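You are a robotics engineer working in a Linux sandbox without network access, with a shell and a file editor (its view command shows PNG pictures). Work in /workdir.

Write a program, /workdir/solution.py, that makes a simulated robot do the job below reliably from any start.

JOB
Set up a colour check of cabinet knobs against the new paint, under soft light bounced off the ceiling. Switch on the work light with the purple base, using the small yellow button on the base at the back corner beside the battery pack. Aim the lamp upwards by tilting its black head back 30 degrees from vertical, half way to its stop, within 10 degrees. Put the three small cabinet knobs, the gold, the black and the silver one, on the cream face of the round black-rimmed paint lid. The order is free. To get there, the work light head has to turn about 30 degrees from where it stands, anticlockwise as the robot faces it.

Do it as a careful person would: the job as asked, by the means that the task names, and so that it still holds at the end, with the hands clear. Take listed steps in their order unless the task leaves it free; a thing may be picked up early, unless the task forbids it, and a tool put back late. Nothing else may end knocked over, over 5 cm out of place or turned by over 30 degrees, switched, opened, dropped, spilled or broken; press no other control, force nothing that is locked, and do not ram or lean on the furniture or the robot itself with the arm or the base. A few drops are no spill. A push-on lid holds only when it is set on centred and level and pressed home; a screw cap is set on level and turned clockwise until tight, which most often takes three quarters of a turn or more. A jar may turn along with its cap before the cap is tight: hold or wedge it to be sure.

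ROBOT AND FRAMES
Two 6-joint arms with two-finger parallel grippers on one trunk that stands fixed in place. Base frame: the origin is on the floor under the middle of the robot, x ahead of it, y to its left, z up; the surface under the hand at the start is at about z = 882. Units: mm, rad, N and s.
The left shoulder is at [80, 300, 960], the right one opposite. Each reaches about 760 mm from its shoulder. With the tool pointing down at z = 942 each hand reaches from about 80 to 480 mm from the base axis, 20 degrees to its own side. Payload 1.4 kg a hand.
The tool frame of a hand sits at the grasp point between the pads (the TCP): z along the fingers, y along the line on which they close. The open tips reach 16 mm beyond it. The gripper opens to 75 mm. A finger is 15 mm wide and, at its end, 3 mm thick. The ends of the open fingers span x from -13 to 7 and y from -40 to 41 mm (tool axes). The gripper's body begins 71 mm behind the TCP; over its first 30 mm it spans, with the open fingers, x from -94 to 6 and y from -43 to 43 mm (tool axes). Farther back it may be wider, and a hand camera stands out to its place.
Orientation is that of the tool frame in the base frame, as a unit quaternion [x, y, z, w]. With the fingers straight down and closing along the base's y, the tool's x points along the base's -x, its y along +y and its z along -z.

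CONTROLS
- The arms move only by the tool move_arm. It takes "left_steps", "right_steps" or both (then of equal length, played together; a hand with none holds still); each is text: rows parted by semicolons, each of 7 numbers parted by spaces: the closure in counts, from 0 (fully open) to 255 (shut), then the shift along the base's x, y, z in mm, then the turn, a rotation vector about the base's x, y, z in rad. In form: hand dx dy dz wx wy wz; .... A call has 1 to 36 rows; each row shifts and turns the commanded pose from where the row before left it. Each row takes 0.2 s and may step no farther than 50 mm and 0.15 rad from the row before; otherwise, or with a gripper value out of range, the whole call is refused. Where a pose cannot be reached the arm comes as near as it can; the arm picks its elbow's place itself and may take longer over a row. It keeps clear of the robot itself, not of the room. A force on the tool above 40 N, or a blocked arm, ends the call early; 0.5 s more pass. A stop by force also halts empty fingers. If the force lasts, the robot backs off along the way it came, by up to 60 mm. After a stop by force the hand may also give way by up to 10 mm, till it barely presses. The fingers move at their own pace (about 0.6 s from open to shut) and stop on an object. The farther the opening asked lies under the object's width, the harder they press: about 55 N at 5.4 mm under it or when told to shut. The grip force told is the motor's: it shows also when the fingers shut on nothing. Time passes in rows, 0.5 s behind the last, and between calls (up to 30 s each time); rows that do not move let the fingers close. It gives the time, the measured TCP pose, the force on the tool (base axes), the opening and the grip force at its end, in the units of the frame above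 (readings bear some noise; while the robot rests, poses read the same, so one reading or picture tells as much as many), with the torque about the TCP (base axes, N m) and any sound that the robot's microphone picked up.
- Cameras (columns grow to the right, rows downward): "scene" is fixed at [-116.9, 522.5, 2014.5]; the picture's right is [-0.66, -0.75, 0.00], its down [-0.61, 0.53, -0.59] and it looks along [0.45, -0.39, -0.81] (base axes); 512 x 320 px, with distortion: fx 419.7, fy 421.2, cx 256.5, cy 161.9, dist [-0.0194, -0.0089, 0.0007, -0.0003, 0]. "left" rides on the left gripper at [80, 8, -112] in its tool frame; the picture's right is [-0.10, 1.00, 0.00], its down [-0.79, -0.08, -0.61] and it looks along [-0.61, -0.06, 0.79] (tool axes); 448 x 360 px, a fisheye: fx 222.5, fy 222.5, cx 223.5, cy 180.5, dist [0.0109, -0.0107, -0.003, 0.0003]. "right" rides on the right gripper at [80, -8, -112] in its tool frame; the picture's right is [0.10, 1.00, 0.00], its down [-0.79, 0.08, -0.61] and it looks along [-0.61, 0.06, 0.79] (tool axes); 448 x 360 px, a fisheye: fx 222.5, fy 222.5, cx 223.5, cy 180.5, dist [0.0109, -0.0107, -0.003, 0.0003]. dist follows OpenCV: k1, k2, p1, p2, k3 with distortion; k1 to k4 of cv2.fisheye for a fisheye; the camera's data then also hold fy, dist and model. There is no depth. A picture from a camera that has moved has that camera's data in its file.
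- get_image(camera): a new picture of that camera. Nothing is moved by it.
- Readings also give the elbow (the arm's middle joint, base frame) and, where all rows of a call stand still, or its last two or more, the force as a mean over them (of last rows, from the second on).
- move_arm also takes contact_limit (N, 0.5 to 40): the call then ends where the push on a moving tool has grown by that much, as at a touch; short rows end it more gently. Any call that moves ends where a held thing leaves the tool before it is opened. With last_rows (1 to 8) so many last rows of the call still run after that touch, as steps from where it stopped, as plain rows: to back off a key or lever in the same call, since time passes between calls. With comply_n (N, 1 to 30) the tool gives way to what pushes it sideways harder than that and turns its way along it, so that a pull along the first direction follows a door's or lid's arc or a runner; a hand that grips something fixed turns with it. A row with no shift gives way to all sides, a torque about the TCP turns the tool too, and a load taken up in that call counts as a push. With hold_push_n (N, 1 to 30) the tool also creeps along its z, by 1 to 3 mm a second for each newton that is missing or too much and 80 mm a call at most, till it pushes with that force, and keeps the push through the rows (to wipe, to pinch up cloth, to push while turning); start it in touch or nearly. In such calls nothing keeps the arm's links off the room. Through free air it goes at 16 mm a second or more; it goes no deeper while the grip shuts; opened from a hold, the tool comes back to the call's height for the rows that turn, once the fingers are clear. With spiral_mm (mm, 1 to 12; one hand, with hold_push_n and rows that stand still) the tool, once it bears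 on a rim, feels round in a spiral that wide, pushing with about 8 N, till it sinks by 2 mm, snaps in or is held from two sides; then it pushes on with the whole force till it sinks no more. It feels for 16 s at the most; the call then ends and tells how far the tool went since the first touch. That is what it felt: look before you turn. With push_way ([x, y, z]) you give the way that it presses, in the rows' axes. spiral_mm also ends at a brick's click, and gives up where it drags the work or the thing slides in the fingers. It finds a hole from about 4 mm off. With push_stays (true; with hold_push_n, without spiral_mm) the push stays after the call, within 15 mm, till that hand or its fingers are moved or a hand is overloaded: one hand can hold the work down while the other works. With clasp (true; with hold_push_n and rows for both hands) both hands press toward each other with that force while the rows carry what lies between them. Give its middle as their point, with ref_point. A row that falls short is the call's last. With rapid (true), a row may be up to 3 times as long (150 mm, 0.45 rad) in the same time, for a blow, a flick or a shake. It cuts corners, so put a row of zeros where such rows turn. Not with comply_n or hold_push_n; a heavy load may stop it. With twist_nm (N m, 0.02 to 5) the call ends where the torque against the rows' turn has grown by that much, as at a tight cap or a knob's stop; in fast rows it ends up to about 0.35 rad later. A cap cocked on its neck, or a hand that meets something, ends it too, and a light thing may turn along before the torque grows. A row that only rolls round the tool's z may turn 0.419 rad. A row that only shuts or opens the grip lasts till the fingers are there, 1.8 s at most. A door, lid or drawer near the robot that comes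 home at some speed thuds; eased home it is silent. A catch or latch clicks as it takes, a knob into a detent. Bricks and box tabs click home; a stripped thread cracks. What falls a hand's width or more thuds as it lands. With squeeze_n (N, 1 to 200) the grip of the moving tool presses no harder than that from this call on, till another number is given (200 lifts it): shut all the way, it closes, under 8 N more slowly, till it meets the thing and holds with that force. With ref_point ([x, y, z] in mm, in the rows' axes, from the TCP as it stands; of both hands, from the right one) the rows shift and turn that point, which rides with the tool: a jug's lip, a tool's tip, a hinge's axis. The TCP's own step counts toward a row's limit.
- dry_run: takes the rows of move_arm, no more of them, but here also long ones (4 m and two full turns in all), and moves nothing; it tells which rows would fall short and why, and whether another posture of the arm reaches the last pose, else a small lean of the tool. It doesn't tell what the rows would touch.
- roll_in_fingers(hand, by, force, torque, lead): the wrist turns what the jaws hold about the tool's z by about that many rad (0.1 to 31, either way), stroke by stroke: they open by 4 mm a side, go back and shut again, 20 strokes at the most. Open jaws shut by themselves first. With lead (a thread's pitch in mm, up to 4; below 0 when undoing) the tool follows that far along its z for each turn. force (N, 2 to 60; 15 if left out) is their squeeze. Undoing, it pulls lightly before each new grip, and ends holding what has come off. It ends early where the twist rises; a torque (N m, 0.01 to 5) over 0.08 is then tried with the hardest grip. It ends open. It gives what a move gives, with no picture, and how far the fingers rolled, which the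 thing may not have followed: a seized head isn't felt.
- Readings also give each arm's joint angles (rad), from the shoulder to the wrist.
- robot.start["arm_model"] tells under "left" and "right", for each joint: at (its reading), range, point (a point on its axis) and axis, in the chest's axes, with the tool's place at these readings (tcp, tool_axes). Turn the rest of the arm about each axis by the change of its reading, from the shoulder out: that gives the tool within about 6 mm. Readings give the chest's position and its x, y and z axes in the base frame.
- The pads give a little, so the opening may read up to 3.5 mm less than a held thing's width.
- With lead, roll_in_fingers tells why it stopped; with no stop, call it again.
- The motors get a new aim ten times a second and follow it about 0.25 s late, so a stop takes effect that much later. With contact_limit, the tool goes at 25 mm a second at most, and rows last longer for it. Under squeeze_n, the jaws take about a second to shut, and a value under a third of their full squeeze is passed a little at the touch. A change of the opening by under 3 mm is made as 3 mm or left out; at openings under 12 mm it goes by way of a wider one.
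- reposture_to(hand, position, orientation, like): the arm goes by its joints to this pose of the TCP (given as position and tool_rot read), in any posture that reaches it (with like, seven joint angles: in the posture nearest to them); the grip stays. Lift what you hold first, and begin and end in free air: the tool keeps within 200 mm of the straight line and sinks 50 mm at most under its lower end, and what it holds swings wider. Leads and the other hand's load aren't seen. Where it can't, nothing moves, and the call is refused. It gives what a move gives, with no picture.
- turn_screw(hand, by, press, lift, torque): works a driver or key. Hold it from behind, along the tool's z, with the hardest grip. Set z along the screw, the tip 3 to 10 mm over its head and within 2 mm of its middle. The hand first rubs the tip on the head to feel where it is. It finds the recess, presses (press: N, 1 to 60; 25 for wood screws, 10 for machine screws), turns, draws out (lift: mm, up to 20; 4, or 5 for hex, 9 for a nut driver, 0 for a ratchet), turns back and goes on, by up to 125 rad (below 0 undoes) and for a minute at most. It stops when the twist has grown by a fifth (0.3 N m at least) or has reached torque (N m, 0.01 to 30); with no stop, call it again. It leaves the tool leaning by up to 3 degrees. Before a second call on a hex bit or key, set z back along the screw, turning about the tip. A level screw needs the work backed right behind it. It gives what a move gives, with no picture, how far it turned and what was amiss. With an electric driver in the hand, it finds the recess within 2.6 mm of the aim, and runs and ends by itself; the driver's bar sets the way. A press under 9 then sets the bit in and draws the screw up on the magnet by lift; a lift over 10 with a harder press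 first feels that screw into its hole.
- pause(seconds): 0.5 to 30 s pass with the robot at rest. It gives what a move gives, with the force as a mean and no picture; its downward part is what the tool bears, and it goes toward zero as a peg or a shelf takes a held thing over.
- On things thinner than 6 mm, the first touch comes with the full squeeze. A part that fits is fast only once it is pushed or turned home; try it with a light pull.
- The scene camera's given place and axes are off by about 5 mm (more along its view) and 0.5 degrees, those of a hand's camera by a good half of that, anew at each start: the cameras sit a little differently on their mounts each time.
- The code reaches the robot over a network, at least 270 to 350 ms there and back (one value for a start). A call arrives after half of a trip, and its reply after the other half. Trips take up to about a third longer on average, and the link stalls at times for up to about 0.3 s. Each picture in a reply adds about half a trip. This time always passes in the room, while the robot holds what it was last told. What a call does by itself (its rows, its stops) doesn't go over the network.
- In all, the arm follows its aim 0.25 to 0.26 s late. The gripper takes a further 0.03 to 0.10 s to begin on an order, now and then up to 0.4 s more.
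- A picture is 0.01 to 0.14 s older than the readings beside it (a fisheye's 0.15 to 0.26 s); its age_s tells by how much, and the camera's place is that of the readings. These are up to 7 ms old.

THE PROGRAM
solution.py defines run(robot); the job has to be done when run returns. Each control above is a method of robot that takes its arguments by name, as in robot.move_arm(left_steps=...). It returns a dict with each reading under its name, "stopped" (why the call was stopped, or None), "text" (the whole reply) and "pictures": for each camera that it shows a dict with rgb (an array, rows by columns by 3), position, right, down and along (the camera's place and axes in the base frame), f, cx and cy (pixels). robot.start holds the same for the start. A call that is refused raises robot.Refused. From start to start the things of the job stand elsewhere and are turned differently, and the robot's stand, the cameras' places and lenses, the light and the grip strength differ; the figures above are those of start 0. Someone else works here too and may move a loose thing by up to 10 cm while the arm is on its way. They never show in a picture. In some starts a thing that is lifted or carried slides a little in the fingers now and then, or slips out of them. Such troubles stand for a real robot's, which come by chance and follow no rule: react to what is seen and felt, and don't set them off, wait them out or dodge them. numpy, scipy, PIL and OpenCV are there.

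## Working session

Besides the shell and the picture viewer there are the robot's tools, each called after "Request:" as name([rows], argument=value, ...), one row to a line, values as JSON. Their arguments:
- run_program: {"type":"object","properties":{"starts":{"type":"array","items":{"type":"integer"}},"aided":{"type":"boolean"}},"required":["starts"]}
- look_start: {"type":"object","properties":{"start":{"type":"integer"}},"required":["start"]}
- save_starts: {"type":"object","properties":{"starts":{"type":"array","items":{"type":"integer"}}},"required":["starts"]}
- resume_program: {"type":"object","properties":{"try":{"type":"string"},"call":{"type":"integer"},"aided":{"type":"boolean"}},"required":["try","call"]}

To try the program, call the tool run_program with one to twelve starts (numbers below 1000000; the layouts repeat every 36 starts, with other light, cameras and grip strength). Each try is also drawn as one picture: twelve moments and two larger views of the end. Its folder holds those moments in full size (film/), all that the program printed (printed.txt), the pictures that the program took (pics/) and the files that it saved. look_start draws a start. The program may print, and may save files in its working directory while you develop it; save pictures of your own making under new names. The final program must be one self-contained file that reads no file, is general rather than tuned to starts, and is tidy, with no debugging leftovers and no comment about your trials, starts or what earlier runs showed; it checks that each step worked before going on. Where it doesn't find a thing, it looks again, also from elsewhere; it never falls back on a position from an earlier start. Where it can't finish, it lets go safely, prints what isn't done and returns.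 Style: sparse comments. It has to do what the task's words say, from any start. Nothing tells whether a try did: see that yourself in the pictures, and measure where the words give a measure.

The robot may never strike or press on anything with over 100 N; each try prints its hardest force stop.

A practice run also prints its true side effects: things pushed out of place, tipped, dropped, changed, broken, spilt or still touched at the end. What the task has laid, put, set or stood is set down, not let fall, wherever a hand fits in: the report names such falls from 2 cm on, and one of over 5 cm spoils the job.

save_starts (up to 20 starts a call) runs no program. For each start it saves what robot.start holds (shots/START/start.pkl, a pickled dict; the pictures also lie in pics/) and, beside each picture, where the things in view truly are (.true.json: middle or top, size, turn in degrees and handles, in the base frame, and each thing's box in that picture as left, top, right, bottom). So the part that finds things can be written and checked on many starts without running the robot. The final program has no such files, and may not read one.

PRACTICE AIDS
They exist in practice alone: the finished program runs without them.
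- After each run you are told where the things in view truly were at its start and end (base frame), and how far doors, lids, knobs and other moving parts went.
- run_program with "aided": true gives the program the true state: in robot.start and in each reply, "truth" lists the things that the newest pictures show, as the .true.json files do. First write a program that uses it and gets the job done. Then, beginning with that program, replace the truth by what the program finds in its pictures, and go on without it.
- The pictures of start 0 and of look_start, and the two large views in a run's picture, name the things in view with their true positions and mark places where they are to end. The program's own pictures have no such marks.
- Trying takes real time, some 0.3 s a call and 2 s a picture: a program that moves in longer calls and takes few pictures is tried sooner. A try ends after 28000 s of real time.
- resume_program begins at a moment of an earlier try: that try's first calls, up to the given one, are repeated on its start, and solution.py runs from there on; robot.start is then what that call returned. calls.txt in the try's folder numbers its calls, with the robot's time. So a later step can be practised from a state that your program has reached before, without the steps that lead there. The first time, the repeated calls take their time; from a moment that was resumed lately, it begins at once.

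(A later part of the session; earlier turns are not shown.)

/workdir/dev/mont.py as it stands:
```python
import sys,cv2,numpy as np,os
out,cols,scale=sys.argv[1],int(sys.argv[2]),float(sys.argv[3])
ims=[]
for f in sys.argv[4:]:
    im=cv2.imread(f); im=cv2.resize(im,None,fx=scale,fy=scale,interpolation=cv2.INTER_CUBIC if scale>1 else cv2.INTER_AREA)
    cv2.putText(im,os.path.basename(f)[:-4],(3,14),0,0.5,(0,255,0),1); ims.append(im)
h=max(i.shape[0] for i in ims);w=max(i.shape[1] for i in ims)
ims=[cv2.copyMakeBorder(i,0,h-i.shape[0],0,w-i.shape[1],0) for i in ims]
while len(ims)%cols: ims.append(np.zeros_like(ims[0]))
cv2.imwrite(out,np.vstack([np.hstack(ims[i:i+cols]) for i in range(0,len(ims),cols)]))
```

Request:
run_program(starts=[0,24,25,11], aided=true)

```text
start 0: the program ran to its end; ended at 99 s after 68 calls; force stops 0; side effects: none; picture: runs/005_start0/film.png
truly, at the start (base frame, mm): work light button middle [553.0, 262.0, 948.0], slid to -0.0 (shut 0.0, open 3.0); work light head middle [609.0, 141.0, 1030.0], turned to 0.0 degrees (shut 0.0, open 60.0); cabinet knob middle [526.0, 10.0, 929.0], turned -99.0 degrees; paint can lid middle [635.0, -72.0, 918.0], turned -90.0 degrees; cabinet knob middle [420.0, 52.0, 929.0], turned 132.0 degrees; cabinet knob middle [509.0, -40.0, 929.0], turned 22.0 degrees; dishwasher rinse button middle [388.0, -275.0, 755.0], slid to -0.0 (shut 0.0, open 3.0); dishwasher start button middle [388.0, -335.0, 755.0], slid to -0.0 (shut 0.0, open 3.0); dishwasher cancel button middle [388.0, -395.0, 755.0], slid to -0.0 (shut 0.0, open 3.0); flat screwdriver middle [529.0, -172.0, 929.0], turned 18.0 degrees; paint brush middle [498.0, -455.0, 959.0], turned -170.0 degrees; battery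 pack middle [545.0, 205.0, 968.0], turned 45.0 degrees; work light middle [570.0, 180.0, 980.0], turned 45.0 degrees; painting set box middle [555.0, -500.0, 949.0], turned -169.0 degrees; cardboard insert middle [555.0, -500.0, 935.0], turned -169.0 degrees; roller cover middle [502.0, -541.0, 982.0], turned -162.0 degrees
truly, at the end (base frame, mm): work light button middle [553.0, 262.0, 948.0], slid to -0.0 (shut 0.0, open 3.0); work light head middle [609.0, 141.0, 1030.0], turned to 0.0 degrees (shut 0.0, open 60.0); cabinet knob middle [526.0, 10.0, 929.0], turned -99.0 degrees; paint can lid middle [635.0, -72.0, 918.0], turned -90.0 degrees; cabinet knob middle [420.0, 52.0, 929.0], turned 132.0 degrees; cabinet knob middle [509.0, -40.0, 929.0], turned 22.0 degrees; flat screwdriver middle [529.0, -172.0, 929.0], turned 18.0 degrees; paint brush middle [498.0, -455.0, 959.0], turned -170.0 degrees; battery pack middle [545.0, 205.0, 968.0], turned 45.0 degrees; work light middle [570.0, 180.0, 980.0], turned 45.0 degrees; roller cover middle [502.0, -541.0, 982.0], turned -162.0 degrees; cardboard insert middle [555.0, -500.0, 935.0], turned -169.0 degrees; painting set box middle [555.0, -500.0, 949.0], turned -169.0 degrees; dishwasher rinse button middle [388.0, -275.0, 755.0], slid to -0.0 (shut 0.0, open 3.0); dishwasher start button middle [388.0, -335.0, 755.0], slid to -0.0 (shut 0.0, open 3.0); dishwasher cancel button middle [388.0, -395.0, 755.0], slid to -0.0 (shut 0.0, open 3.0)
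truly, parts that move: work light button slides from 0 (shut) to 3 (open) mm: -0 at the start, -0 to -0 on the way, -0 at the end; work light head turns from 0 (shut) to 60 (open) degrees: 0 at the start, 0 to 0 on the way, 0 at the end; dishwasher rinse button slides from 0 (shut) to 3 (open) mm: -0 at the start, -0 to -0 on the way, -0 at the end; dishwasher start button slides from 0 (shut) to 3 (open) mm: -0 at the start, -0 to -0 on the way, -0 at the end; dishwasher cancel button slides from 0 (shut) to 3 (open) mm: -0 at the start, -0 to -0 on the way, -0 at the end; peninsula top drawer slides from 0 (shut) to 400 (open) mm: 0 at the start, 0 to 0 on the way, 0 at the end
 -1.4] gap 75.0 t 22.9
right go [ 526.   10. 1040.] err [  3.6  -1.  -10.5] [-0.7  1.1 -0.2] F [10.6, 6.9, 4.9] gap 75.0 t 26.6
right go [526.  10. 985.] err [0.3 1.3 1.7] [ 0.1 -0.2  0.1] F [8.5, 4.3, 2.5] gap 75.0 t 29.8
right go [526.  10. 985.] err [-0.6  0.1 -1.6] [-0.1  0.1  0.1] F [5.4, 4.3, 2.1] gap 75.0 t 31.0
right go [526.  10. 985.] err [-0.7  0.2 -1.6] [-0.1  0.1  0.1] F [2.5, 1.1, 0.8] gap 75.0 t 32.3
right go [526.  10. 985.] err [-0.4 -0.3 -1.5] [-0.1  0.1  0.1] F [1.0, 1.2, -1.4] gap 75.0 t 33.5
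right go [526.  10. 985.] err [0.8 0.4 2.7] [ 0.2 -0.4  0. ] F [-1.0, -0.2, -2.0] gap 75.0 t 34.8
right go [526.  10. 985.] err [0.2 0.1 1. ] [ 0.1 -0.2  0.1] F [6.0, 3.5, 1.6] gap 75.0 t 36.0
right go [ 526.   10. 1040.] err [-0.9 -0.7 10. ] [ 0.7 -1.  -0.2] F [-7.2, -5.4, -5.6] gap 75.0 t 39.4
right go [ 420.   52. 1040.] err [ 0.3  2.  -9.8] [-0.8  1.4 -0.2] F [4.4, 3.4, 2.6] gap 75.0 t 41.5
right go [420.  52. 985.] err [-0.3  0.8  0.8] [-0.3  0.3 -0.1] F [4.2, 3.5, 1.5] gap 75.0 t 44.8
right go [ 420.   52. 1040.] err [-0.7 -1.3 -2.6] [ 0.2 -0.5 -0. ] F [-1.3, -0.2, -2.8] gap 75.0 t 48.2
right go [ 509.  -40. 1040.] err [-0.6 -0.3 11.3] [ 0.5 -1.   0.4] F [-4.4, -2.4, -2.5] gap 75.0 t 50.4
right go [509. -40. 985.] err [ 0.4  0.6 -0.8] [-0.1  0.1  0. ] F [2.1, 1.7, 1.7] gap 75.0 t 53.9
right go [ 509.  -40. 1040.] err [0.8 0.3 1.9] [ 0.2 -0.6  0.1] F [-4.4, -3.1, -2.3] gap 75.0 t 57.3
right go [ 607.1  -83.1 1018. ] err [-2.   0.6  0.4] [ 0.1  0.4 -0.2] F [-14.5, -4.4, -6.3] gap 75.0 t 59.4
      creep [0.  0.3 0.3]
right go [ 566.5   28.  1090. ] err [  3.3  -1.8 -17.3] [-1.   1.9 -0.1] F [2.4, 3.0, 0.8] gap 75.0 t 64.8
right go [ 517.    49.2 1070. ] err [ 1.4 -0.3  6.9] [ 0.6 -0.3 -0.6] F [4.6, 3.2, 2.3] gap 75.0 t 69.1
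right go [ 450.  -72. 1110.] err [-2.6  1.2  9.6] [ 1.1 -1.5  1.2] F [-5.2, -2.8, -5.3] gap 75.0 t 74.0
right go [ 330. -300. 1090.] err [ 1.9  0.5 -3.3] [-0.1  0.9 -0. ] F [2.4, 1.2, 3.1] gap 75.0 t 79.1
left go [ 523.  272. 1120.] err [0.4 0.4 5.5] [-0.4 -1.9  0.3] F [-9.0, 0.9, -8.0] gap 75.0 t 82.1
      creep [ 0.1 -0.2  2.3]
left go [ 543.  282. 1040.] err [12.2  1.1  3.3] [ 1.8 -3.3 -0.1] F [-3.4, -2.8, -2.3] gap 75.0 t 88.5
left go [ 543.  282. 1000.] err [-10.6  -2.4  -7.7] [-1.6  3.9 -0.1] F [6.3, 2.5, 4.1] gap 0.0 t 92.3
left go [ 523.  292. 1070.] err [-0.6  1.8 -5.6] [ 0.2  1.  -0.2] F [0.2, 0.9, -1.8] gap 0.0 t 96.2
left go [ 330.  300. 1090.] err [1.6 1.4 6.6] [ 0.7 -0.6 -0.3] F [2.6, 0.3, 2.7] gap 0.0 t 98.8

start 24: the program ran to its end; ended at 92 s after 64 calls; force stops 0; side effects: none; picture: runs/005_start24/film.png
truly, at the start (base frame, mm): work light button middle [553.0, 112.0, 948.0], slid to -0.0 (shut 0.0, open 3.0); work light head middle [609.0, -9.0, 1030.0], turned to 0.0 degrees (shut 0.0, open 60.0); cabinet knob middle [526.0, -125.0, 929.0], turned -36.0 degrees; paint can lid middle [635.0, -222.0, 918.0], turned -90.0 degrees; cabinet knob middle [426.0, -93.0, 929.0], turned 85.0 degrees; cabinet knob middle [486.0, -236.0, 929.0], turned 102.0 degrees; flat screwdriver middle [529.0, -322.0, 929.0], turned 18.0 degrees; dishwasher rinse button middle [388.0, -425.0, 755.0], slid to -0.0 (shut 0.0, open 3.0); dishwasher start button middle [388.0, -485.0, 755.0], slid to -0.0 (shut 0.0, open 3.0); terry rag middle [540.0, 464.0, 927.0], its own corners [[456.0, 501.0, 922.0], [426.0, 458.0, 925.0], [596.0, 460.0, 933.0], [644.0, 513.0, 919.0]], 35% lying open; dishwasher cancel button middle [388.0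, -545.0, 755.0], slid to -0.0 (shut 0.0, open 3.0); peninsula top drawer middle [605.0, 276.0, 774.0], slid to 0.0 (shut 0.0, open 400.0); battery pack middle [545.0, 55.0, 968.0], turned 45.0 degrees; paint brush middle [498.0, -605.0, 959.0], turned -170.0 degrees; work light middle [570.0, 30.0, 980.0], turned 45.0 degrees; small terry rag middle [690.0, 401.0, 929.0], its own corners [[719.0, 498.0, 921.0], [686.0, 490.0, 933.0], [666.0, 315.0, 925.0], [719.0, 301.0, 918.0]], 33% lying open
truly, at the end (base frame, mm): work light button middle [553.0, 112.0, 948.0], slid to -0.0 (shut 0.0, open 3.0); work light head middle [609.0, -9.0, 1030.0], turned to 0.0 degrees (shut 0.0, open 60.0); cabinet knob middle [526.0, -125.0, 929.0], turned -36.0 degrees; paint can lid middle [635.0, -222.0, 918.0], turned -90.0 degrees; cabinet knob middle [426.0, -93.0, 929.0], turned 85.0 degrees; cabinet knob middle [486.0, -236.0, 929.0], turned 102.0 degrees; flat screwdriver middle [529.0, -322.0, 929.0], turned 18.0 degrees; terry rag middle [540.0, 464.0, 927.0], its own corners [[456.0, 501.0, 922.0], [426.0, 458.0, 925.0], [596.0, 460.0, 933.0], [644.0, 513.0, 919.0]], 35% lying open; battery pack middle [545.0, 55.0, 968.0], turned 45.0 degrees; dishwasher rinse button middle [388.0, -425.0, 755.0], slid to -0.0 (shut 0.0, open 3.0); paint brush middle [498.0, -605.0, 959.0], turned -170.0 degrees; dishwasher start button middle [388.0, -485.0, 755.0], slid to -0.0 (shut 0.0, open 3.0); paint pail middle [695.0, -375.0, 998.0], turned -90.0 degrees; work light middle [570.0, 30.0, 980.0], turned 45.0 degrees; small terry rag middle [690.0, 401.0, 929.0], its own corners [[719.0, 498.0, 921.0], [686.0, 490.0, 933.0], [666.0, 315.0, 925.0], [719.0, 301.0, 918.0]], 33%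 lying open; dishwasher cancel button middle [388.0, -545.0, 755.0], slid to -0.0 (shut 0.0, open 3.0)
truly, parts that move: work light button slides from 0 (shut) to 3 (open) mm: -0 at the start, -0 to -0 on the way, -0 at the end; work light head turns from 0 (shut) to 60 (open) degrees: 0 at the start, 0 to 0 on the way, 0 at the end; dishwasher rinse button slides from 0 (shut) to 3 (open) mm: -0 at the start, -0 to -0 on the way, -0 at the end; dishwasher start button slides from 0 (shut) to 3 (open) mm: -0 at the start, -0 to -0 on the way, -0 at the end; dishwasher cancel button slides from 0 (shut) to 3 (open) mm: -0 at the start, -0 to -0 on the way, -0 at the end; peninsula top drawer slides from 0 (shut) to 400 (open) mm: 0 at the start, 0 to 0 on the way, 0 at the end; dishwasher door turns from 0 (shut) to 88 (open) degrees: -0 at the start, -0 to -0 on the way, -0 at the end
right go [ 470. -232. 1110.] err [ 0.1 -1.   4.4] [ 0.3 -1.5 -0.2] F [-6.3, -2.2, -6.0] gap 75.0 t 11.9
      creep [0.4 0.1 0. ]
right go [ 440.  -92. 1110.] err [ 1.4  0.3 -1.4] [-0.1  0.4 -0.2] F [-6.0, -3.6, -5.4] gap 75.0 t 17.3
right go [ 560. -182. 1100.] err [-1.   0.6  1.7] [-0.2 -0.4  0.4] F [-5.1, -0.4, -4.2] gap 75.0 t 21.4
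right go [ 526. -125. 1040.] err [ 1.6 -0.6 -7.4] [-0.4  1.1 -0.2] F [6.1, 1.4, 2.3] gap 75.0 t 25.6
right go [ 526. -125.  985.] err [ 0.6 -0.8 -0.6] [-0.  -0.  -0.2] F [5.2, 1.5, 1.0] gap 75.0 t 28.8
right go [ 526. -125. 1040.] err [-0.8 -0.4  6.4] [ 0.4 -0.9  0. ] F [-2.9, -1.5, -2.5] gap 75.0 t 32.1
right go [ 426.  -93. 1040.] err [ 2.2  0.6 -1.8] [-0.1  0.7 -0.1] F [3.7, 1.3, 2.5] gap 75.0 t 34.1
right go [426. -93. 985.] err [-1.7  2.6  1. ] [ 0.  -0.1  0.2] F [3.0, 0.8, 0.8] gap 75.0 t 37.5
right go [426. -93. 985.] err [-0.6  1.3  0.1] [ 0.2 -0.2  0.2] F [1.8, 1.5, 1.1] gap 75.0 t 38.7
right go [ 426.  -93. 1040.] err [-1.5 -0.5 -5.4] [-0.3  0.3  0. ] F [-0.5, -0.5, -2.7] gap 75.0 t 42.1
right go [ 486. -236. 1040.] err [-2.7 -1.   6. ] [-0.2 -1.   0.3] F [-3.8, 0.6, -3.2] gap 75.0 t 44.5
      creep [0.6 0.2 0.6]
right go [ 486. -236.  985.] err [3.  0.2 4.8] [ 0.2 -0.5 -0.2] F [-0.3, 1.2, 1.7] gap 75.0 t 49.1
right go [ 486. -236.  985.] err [ 0.9  0.  -0.5] [ 0.1  0.3 -0.1] F [0.4, 1.1, 3.2] gap 75.0 t 50.3
right go [ 486. -236. 1040.] err [-0.5  0.6 -9.7] [-0.1  1.1 -0. ] F [2.0, 0.1, -0.1] gap 75.0 t 53.9
right go [ 605.3 -226.  1018. ] err [-0.3  4.2  9. ] [ 0.1 -1.2  0.3] F [-3.5, -0.5, -0.9] gap 75.0 t 55.9
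right go [ 566.5 -122.  1090. ] err [-0.1 -5.5 -0.4] [ 0.  -0.2 -0.6] F [-6.2, -2.5, -4.6] gap 75.0 t 59.6
right go [ 517.  -100.8 1070. ] err [ 1.6  1.4 -9.3] [-1.   1.4 -0.1] F [4.3, 1.8, 1.9] gap 75.0 t 64.2
right go [ 450. -222. 1110.] err [-2.6  0.2  5. ] [-0.1 -1.2  1.4] F [-3.7, -0.6, -2.6] gap 75.0 t 69.1
right go [ 330. -300. 1090.] err [ 1.5 -1.  -2. ] [-0.1  0.3 -0.5] F [3.5, 2.0, 3.4] gap 75.0 t 73.0
left go [ 523.  122. 1120.] err [0.3 1.  7.7] [-0.8 -1.2  0.2] F [-3.4, 1.3, -2.7] gap 75.0 t 76.5
left go [ 543.  132. 1040.] err [  0.7  -2.3 -10.5] [1.  0.9 0.2] F [6.6, -1.0, 2.6] gap 75.0 t 80.8
left go [ 543.  132. 1000.] err [ 0.3 -0.8  1.8] [-0.5  0.1 -0.6] F [6.4, -1.2, 0.9] gap 0.0 t 84.5
left go [ 523.  142. 1070.] err [ 2.3  3.2 -0.7] [ 0.4 -0.6 -0.3] F [-0.3, 0.7, -2.4] gap 0.0 t 88.3
left go [ 330.  300. 1090.] err [ 0.8 -2.6  4.6] [ 0.1 -0.7 -0.6] F [2.3, -0.2, 1.7] gap 0.0 t 91.5

start 25: the program ran to its end; ended at 108 s after 70 calls; force stops 0; side effects: none; picture: runs/005_start25/film.png
truly, at the start (base frame, mm): work light button middle [553.0, 112.0, 948.0], slid to -0.0 (shut 0.0, open 3.0); work light head middle [609.0, -9.0, 1030.0], turned to 0.0 degrees (shut 0.0, open 60.0); cabinet knob middle [505.0, -189.0, 929.0], turned -13.0 degrees; paint can lid middle [635.0, -222.0, 918.0], turned -90.0 degrees; cabinet knob middle [408.0, -104.0, 929.0], turned 160.0 degrees; cabinet knob middle [423.0, -235.0, 929.0], turned 173.0 degrees; flat screwdriver middle [529.0, -322.0, 929.0], turned 18.0 degrees; dishwasher rinse button middle [388.0, -425.0, 755.0], slid to -0.0 (shut 0.0, open 3.0); dishwasher start button middle [388.0, -485.0, 755.0], slid to -0.0 (shut 0.0, open 3.0); dishwasher cancel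 button middle [388.0, -545.0, 755.0], slid to -0.0 (shut 0.0, open 3.0); terry rag middle [540.0, 464.0, 927.0], its own corners [[456.0, 501.0, 922.0], [426.0, 458.0, 925.0], [596.0, 460.0, 933.0], [644.0, 513.0, 919.0]], 35% lying open; peninsula top drawer middle [605.0, 276.0, 774.0], slid to 0.0 (shut 0.0, open 400.0); battery pack middle [545.0, 55.0, 968.0], turned 45.0 degrees; paint brush middle [498.0, -605.0, 959.0], turned -170.0 degrees; work light middle [570.0, 30.0, 980.0], turned 45.0 degrees; small terry rag middle [690.0, 401.0, 929.0], its own corners [[719.0, 498.0, 921.0], [686.0, 490.0, 933.0], [666.0, 315.0, 925.0], [719.0, 301.0, 918.0]], 33% lying open
truly, at the end (base frame, mm): work light button middle [553.0, 112.0, 948.0], slid to -0.0 (shut 0.0, open 3.0); work light head middle [609.0, -9.0, 1030.0], turned to 0.0 degrees (shut 0.0, open 60.0); cabinet knob middle [505.0, -189.0, 929.0], turned -13.0 degrees; paint can lid middle [635.0, -222.0, 918.0], turned -90.0 degrees; cabinet knob middle [408.0, -104.0, 929.0], turned 160.0 degrees; cabinet knob middle [423.0, -235.0, 929.0], turned 173.0 degrees; flat screwdriver middle [529.0, -322.0, 929.0], turned 18.0 degrees; terry rag middle [540.0, 464.0, 927.0], its own corners [[456.0, 501.0, 922.0], [426.0, 458.0, 925.0], [596.0, 460.0, 933.0], [644.0, 513.0, 919.0]], 35% lying open; battery pack middle [545.0, 55.0, 968.0], turned 45.0 degrees; dishwasher rinse button middle [388.0, -425.0, 755.0], slid to -0.0 (shut 0.0, open 3.0); paint brush middle [498.0, -605.0, 959.0], turned -170.0 degrees; dishwasher start button middle [388.0, -485.0, 755.0], slid to -0.0 (shut 0.0, open 3.0); paint pail middle [695.0, -375.0, 998.0], turned -90.0 degrees; work light middle [570.0, 30.0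, 980.0], turned 45.0 degrees; small terry rag middle [690.0, 401.0, 929.0], its own corners [[719.0, 498.0, 921.0], [686.0, 490.0, 933.0], [666.0, 315.0, 925.0], [719.0, 301.0, 918.0]], 33% lying open; dishwasher cancel button middle [388.0, -545.0, 755.0], slid to -0.0 (shut 0.0, open 3.0)
truly, parts that move: work light button slides from 0 (shut) to 3 (open) mm: -0 at the start, -0 to -0 on the way, -0 at the end; work light head turns from 0 (shut) to 60 (open) degrees: 0 at the start, 0 to 0 on the way, 0 at the end; dishwasher rinse button slides from 0 (shut) to 3 (open) mm: -0 at the start, -0 to -0 on the way, -0 at the end; dishwasher start button slides from 0 (shut) to 3 (open) mm: -0 at the start, -0 to -0 on the way, -0 at the end; dishwasher cancel button slides from 0 (shut) to 3 (open) mm: -0 at the start, -0 to -0 on the way, -0 at the end; peninsula top drawer slides from 0 (shut) to 400 (open) mm: 0 at the start, 0 to 0 on the way, 0 at the end; dishwasher door turns from 0 (shut) to 88 (open) degrees: -0 at the start, -0 to -0 on the way, -0 at the end
 [ 0.   0.2 -0. ] F [-0.5, 0.0, -1.9] gap 75.0 t 34.4
right go [ 505. -189.  985.] err [ 0.1 -0.1 -0.7] [ 0.1 -0.1 -0.1] F [1.5, -0.2, -1.8] gap 75.0 t 35.7
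right go [ 505. -189. 1040.] err [ 0.5  0.7 -2.7] [ 0.1 -0.1 -0.1] F [-0.6, -0.9, -2.8] gap 75.0 t 39.4
right go [ 408. -104. 1040.] err [1.  1.7 8.1] [ 0.2 -0.5 -0.2] F [3.0, 2.1, 1.8] gap 75.0 t 41.7
right go [ 408. -104.  985.] err [-2.   0.4  4.1] [ 0.1 -0.4 -0.1] F [0.3, 1.4, 2.1] gap 75.0 t 45.4
right go [ 408. -104.  985.] err [-0.5  0.5 -1.3] [ 0.  -0.1  0.3] F [-1.5, -0.6, 0.1] gap 75.0 t 46.7
right go [ 408. -104. 1040.] err [ 0.3 -0.1 -6.9] [-0.4  0.5  0.2] F [-1.2, -0.1, -2.3] gap 75.0 t 50.4
right go [ 423. -235. 1040.] err [2.7 2.1 5.2] [ 0.2 -0.4  0.4] F [5.8, 1.8, 4.0] gap 75.0 t 52.6
right go [ 423. -235.  985.] err [-1.5 -0.9  1.8] [ 0.1 -0.1  0.1] F [2.8, 1.0, 2.1] gap 75.0 t 56.3
right go [ 423. -235.  985.] err [-0.7 -0.4  1.9] [ 0.2 -0.4 -0.1] F [0.5, 0.0, 1.3] gap 75.0 t 57.6
right go [ 423. -235.  985.] err [-0.6 -0.3 -2.5] [-0.2  0.3 -0.3] F [1.4, 0.2, 0.3] gap 75.0 t 58.9
right go [ 423. -235.  985.] err [-0.9 -0.5 -2.7] [-0.2  0.5 -0.3] F [-2.8, -1.6, -3.5] gap 75.0 t 60.2
right go [ 423. -235.  985.] err [-0.4 -0.3 -1.8] [0.1 0.3 0. ] F [-2.0, 0.1, -2.0] gap 75.0 t 61.5
right go [ 423. -235.  985.] err [-0.1  0.  -1.4] [-0.1  0.1  0.1] F [0.5, -1.0, -1.6] gap 75.0 t 62.9
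right go [ 423. -235. 1040.] err [ 2.   0.6 -0.8] [-0.1 -0.   0.1] F [2.0, -0.6, -2.2] gap 75.0 t 66.5
right go [ 605.3 -226.  1018. ] err [-1.1  1.  10. ] [ 0.2 -1.9  0.3] F [-7.2, -1.4, -2.3] gap 75.0 t 69.2
right go [ 566.5 -122.  1090. ] err [ 0.1 -1.2 -0.9] [-0.2  0.5 -0.4] F [-10.6, -3.4, -6.7] gap 75.0 t 73.5
right go [ 517.  -100.8 1070. ] err [ 0.8  1.9 -7.4] [-0.6  1.4 -0.5] F [4.9, 1.9, 2.0] gap 75.0 t 78.5
right go [ 450. -222. 1110.] err [-2.2  0.   4.5] [-0.1 -0.9  1.4] F [-3.4, -0.4, -5.1] gap 75.0 t 83.6
right go [ 330. -300. 1090.] err [ 1.4  1.  -1.7] [0.1 0.3 0. ] F [2.6, 0.3, 3.2] gap 75.0 t 88.0
left go [ 523.  122. 1120.] err [ 2.2  1.1 -1.9] [-0.  -0.2  0.2] F [5.2, -2.0, 3.9] gap 75.0 t 91.5
left go [ 543.  132. 1040.] err [-1.8 -0.7  0.1] [-0.4  0.6  0.1] F [0.1, 0.1, -0.9] gap 75.0 t 96.2
left go [ 543.  132. 1000.] err [0.8 0.2 3.8] [-0.6  0.   0.2] F [4.3, -0.2, 2.7] gap 0.0 t 100.2
left go [ 523.  142. 1070.] err [ 2.6  0.8 -3.7] [ 0.6 -0.2 -0.5] F [3.3, 0.0, 0.3] gap 0.0 t 104.2
left go [ 330.  300. 1090.] err [ 0.5 -1.3  5.8] [ 0.4 -0.5 -0.5] F [2.9, -1.1, 0.3] gap 0.0 t 107.6

start 11: the program ran to its end; ended at 104 s after 68 calls; force stops 0; side effects: none; picture: runs/005_start11/film.png
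truly, at the start (base frame, mm): work light button middle [553.0, 12.0, 948.0], slid to -0.0 (shut 0.0, open 3.0); work light head middle [609.0, -109.0, 1030.0], turned to 0.0 degrees (shut 0.0, open 60.0); cabinet knob middle [422.0, -292.0, 929.0], turned -119.0 degrees; paint can lid middle [635.0, -322.0, 918.0], turned -90.0 degrees; cabinet knob middle [405.0, -116.0, 929.0], turned -26.0 degrees; cabinet knob middle [490.0, -336.0, 929.0], turned 110.0 degrees; flat screwdriver middle [529.0, -422.0, 929.0], turned 18.0 degrees; terry rag middle [540.0, 364.0, 927.0], its own corners [[456.0, 401.0, 922.0], [426.0, 358.0, 925.0], [596.0, 360.0, 933.0], [644.0, 413.0, 919.0]], 35% lying open; dishwasher rinse button middle [388.0, -525.0, 755.0], slid to -0.0 (shut 0.0, open 3.0); dishwasher start button middle [388.0, -585.0, 755.0], slid to -0.0 (shut 0.0, open 3.0); peninsula top drawer middle [605.0, 176.0, 774.0], slid to 0.0 (shut 0.0, open 400.0); work light middle [570.0, -70.0, 980.0], turned 45.0 degrees; battery pack middle [545.0, -45.0, 968.0], turned 45.0 degrees; dishwasher cancel button middle [388.0, -645.0, 755.0], slid to -0.0 (shut 0.0, open 3.0); small terry rag middle [690.0, 301.0, 929.0], its own corners [[719.0, 398.0, 921.0], [686.0, 390.0, 933.0], [666.0, 215.0, 925.0], [719.0, 201.0, 918.0]], 33% lying open; dishwasher door middle [417.0, -395.0, 496.0], turned to -0.0 degrees (shut 0.0, open 88.0)
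truly, at the end (base frame, mm): work light button middle [553.0, 12.0, 948.0], slid to -0.0 (shut 0.0, open 3.0); work light head middle [609.0, -109.0, 1030.0], turned to 0.0 degrees (shut 0.0, open 60.0); cabinet knob middle [422.0, -292.0, 929.0], turned -119.0 degrees; paint can lid middle [635.0, -322.0, 918.0], turned -90.0 degrees; cabinet knob middle [405.0, -116.0, 929.0], turned -26.0 degrees; cabinet knob middle [490.0, -336.0, 929.0], turned 110.0 degrees; flat screwdriver middle [529.0, -422.0, 929.0], turned 18.0 degrees; terry rag middle [540.0, 364.0, 927.0], its own corners [[456.0, 401.0, 922.0], [426.0, 358.0, 925.0], [596.0, 360.0, 933.0], [644.0, 413.0, 919.0]], 35% lying open; battery pack middle [545.0, -45.0, 968.0], turned 45.0 degrees; work light middle [570.0, -70.0, 980.0], turned 45.0 degrees; small terry rag middle [690.0, 301.0, 929.0], its own corners [[719.0, 398.0, 921.0], [686.0, 390.0, 933.0], [666.0, 215.0, 925.0], [719.0, 201.0, 918.0]], 33% lying open; dishwasher rinse button middle [388.0, -525.0, 755.0], slid to -0.0 (shut 0.0, open 3.0); paint pail middle [695.0, -475.0, 998.0], turned -90.0 degrees; dishwasher start button middle [388.0, -585.0, 755.0], slid to -0.0 (shut 0.0, open 3.0); peninsula top drawer middle [605.0, 176.0, 774.0], slid to 0.0 (shut 0.0, open 400.0)
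truly, parts that move: work light button slides from 0 (shut) to 3 (open) mm: -0 at the start, -0 to -0 on the way, -0 at the end; work light head turns from 0 (shut) to 60 (open) degrees: 0 at the start, 0 to 0 on the way, 0 at the end; dishwasher rinse button slides from 0 (shut) to 3 (open) mm: -0 at the start, -0 to -0 on the way, -0 at the end; dishwasher start button slides from 0 (shut) to 3 (open) mm: -0 at the start, -0 to -0 on the way, -0 at the end; peninsula top drawer slides from 0 (shut) to 400 (open) mm: 0 at the start, 0 to 0 on the way, 0 at the end; dishwasher cancel button slides from 0 (shut) to 3 (open) mm: -0 at the start, -0 to -0 on the way, -0 at the end; dishwasher door turns from 0 (shut) to 88 (open) degrees: -0 at the start, -0 to -0 on the way, -0 at the end
p 75.0 t 30.1
right go [ 422. -292.  985.] err [0.4 0.1 1. ] [ 0.  -0.6 -0.1] F [0.2, -0.1, 1.4] gap 75.0 t 31.5
right go [ 422. -292. 1040.] err [-1.4  0.6 -5.1] [ 0.4  0.6 -0. ] F [-2.6, -0.2, -3.3] gap 75.0 t 35.0
right go [ 405. -116. 1040.] err [-2.1 -2.  -1.8] [ 0.2  0.3 -0.4] F [-3.1, -3.3, -2.9] gap 75.0 t 37.7
right go [ 405. -116.  985.] err [3.9 1.5 7. ] [ 0.4 -0.6  0.3] F [0.6, 0.5, 2.0] gap 75.0 t 41.2
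right go [ 405. -116.  985.] err [ 0.6 -0.2 -2.1] [-0.2 -0.   0.2] F [-0.4, -0.8, 0.2] gap 75.0 t 42.5
right go [ 405. -116.  985.] err [-0.1  0.  -2.4] [-0.2  0.1  0.3] F [-0.7, -0.5, -0.4] gap 75.0 t 43.7
right go [ 405. -116.  985.] err [-0.9 -0.1 -2.3] [-0.4  0.3 -0.1] F [-0.5, -1.1, -0.8] gap 75.0 t 45.0
right go [ 405. -116.  985.] err [-0.7 -0.3 -2. ] [-0.2  0.4 -0. ] F [-0.8, -0.1, -2.2] gap 75.0 t 46.3
right go [ 405. -116.  985.] err [-0.3 -0.5 -1.7] [-0.2  0.4 -0. ] F [0.3, -0.1, -1.2] gap 75.0 t 47.5
right go [ 405. -116. 1040.] err [ 1.9  1.2 -0.8] [ 0.1 -0.2 -0.1] F [0.6, -0.6, -2.1] gap 75.0 t 51.1
right go [ 490. -336. 1040.] err [-3.4  1.   7.8] [ 0.1 -1.1  0.3] F [-2.4, 0.9, -1.8] gap 75.0 t 54.1
right go [ 490. -336.  985.] err [1.8 0.1 4.7] [ 0.  -0.3 -0.2] F [0.1, 0.4, 1.6] gap 75.0 t 57.6
right go [ 490. -336.  985.] err [1.2 0.1 0. ] [ 0.  -0.1 -0.2] F [-0.4, 0.0, 1.5] gap 75.0 t 59.0
right go [ 490. -336. 1040.] err [-1.1  0.9 -9.7] [ 0.1  1.1 -0. ] F [-0.9, 0.1, -1.6] gap 75.0 t 62.6
right go [ 605.  -320.9 1018. ] err [ 0.8 -3.   8.2] [ 0.2 -0.8 -0.1] F [-6.9, 0.8, -3.6] gap 75.0 t 64.6
right go [ 566.5 -222.  1090. ] err [  2.7   2.  -13.9] [-0.1  1.3  0. ] F [4.7, 0.2, 0.1] gap 75.0 t 68.8
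right go [ 517.  -200.8 1070. ] err [-1.3  1.3  7.2] [ 0.3  0.5 -0.2] F [4.3, 1.1, 1.6] gap 75.0 t 73.4
right go [ 450. -322. 1110.] err [-1.3  1.5  2.9] [-0.5 -1.3  1.4] F [-4.4, -0.1, -4.8] gap 75.0 t 78.6
right go [ 330. -300. 1090.] err [ 3.  -2.3 -0.6] [ 0.1  0.8 -0.8] F [2.7, -0.8, 2.1] gap 75.0 t 82.6
left go [ 523.   22. 1120.] err [ 1. -1.  6.] [-0.7 -0.8  0.1] F [-7.8, 4.2, -5.5] gap 75.0 t 86.7
      creep [ 0.  -0.1  0.3]
left go [ 543.   32. 1040.] err [-3.2 -0.9 -1. ] [ 0.4 -0.1  0.2] F [-12.1, 3.3, -6.1] gap 75.0 t 92.4
left go [ 543.   32. 1000.] err [-0.6 -1.1 -3.7] [-0.3  0.8 -0.2] F [5.2, -2.6, 2.3] gap 0.0 t 96.4
left go [ 523.   42. 1070.] err [ 4.9  2.5 -6.2] [ 0.9  0.3 -0.4] F [-5.7, 3.2, -6.2] gap 0.0 t 100.4
left go [ 330.  300. 1090.] err [-0.2 -2.4 10.7] [ 0.1 -1.2 -0.4] F [1.7, -1.0, 2.3] gap 0.0 t 104.0
```

```bash
cd /workdir; ls runs/005_start25/pics/*.png | xargs -n1 basename | tr '\n' ' '; F=$(ls runs/005_start25/pics/*.png | grep -v 000_ | grep -v scene); python3 dev/mont.py view/a.png 4 0.9 $F
```

```text
000_left.png 000_right.png 000_scene.png 007_scene.png 010_right.png 014_right.png 019_right.png 024_right.png 030_right.png 035_right.png 040_right.png 045_right.png 054_right.png 059_right.png 063_right.png 067_right.png 071_right.png 076_left.png 080_left.png 083_left.png 
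```

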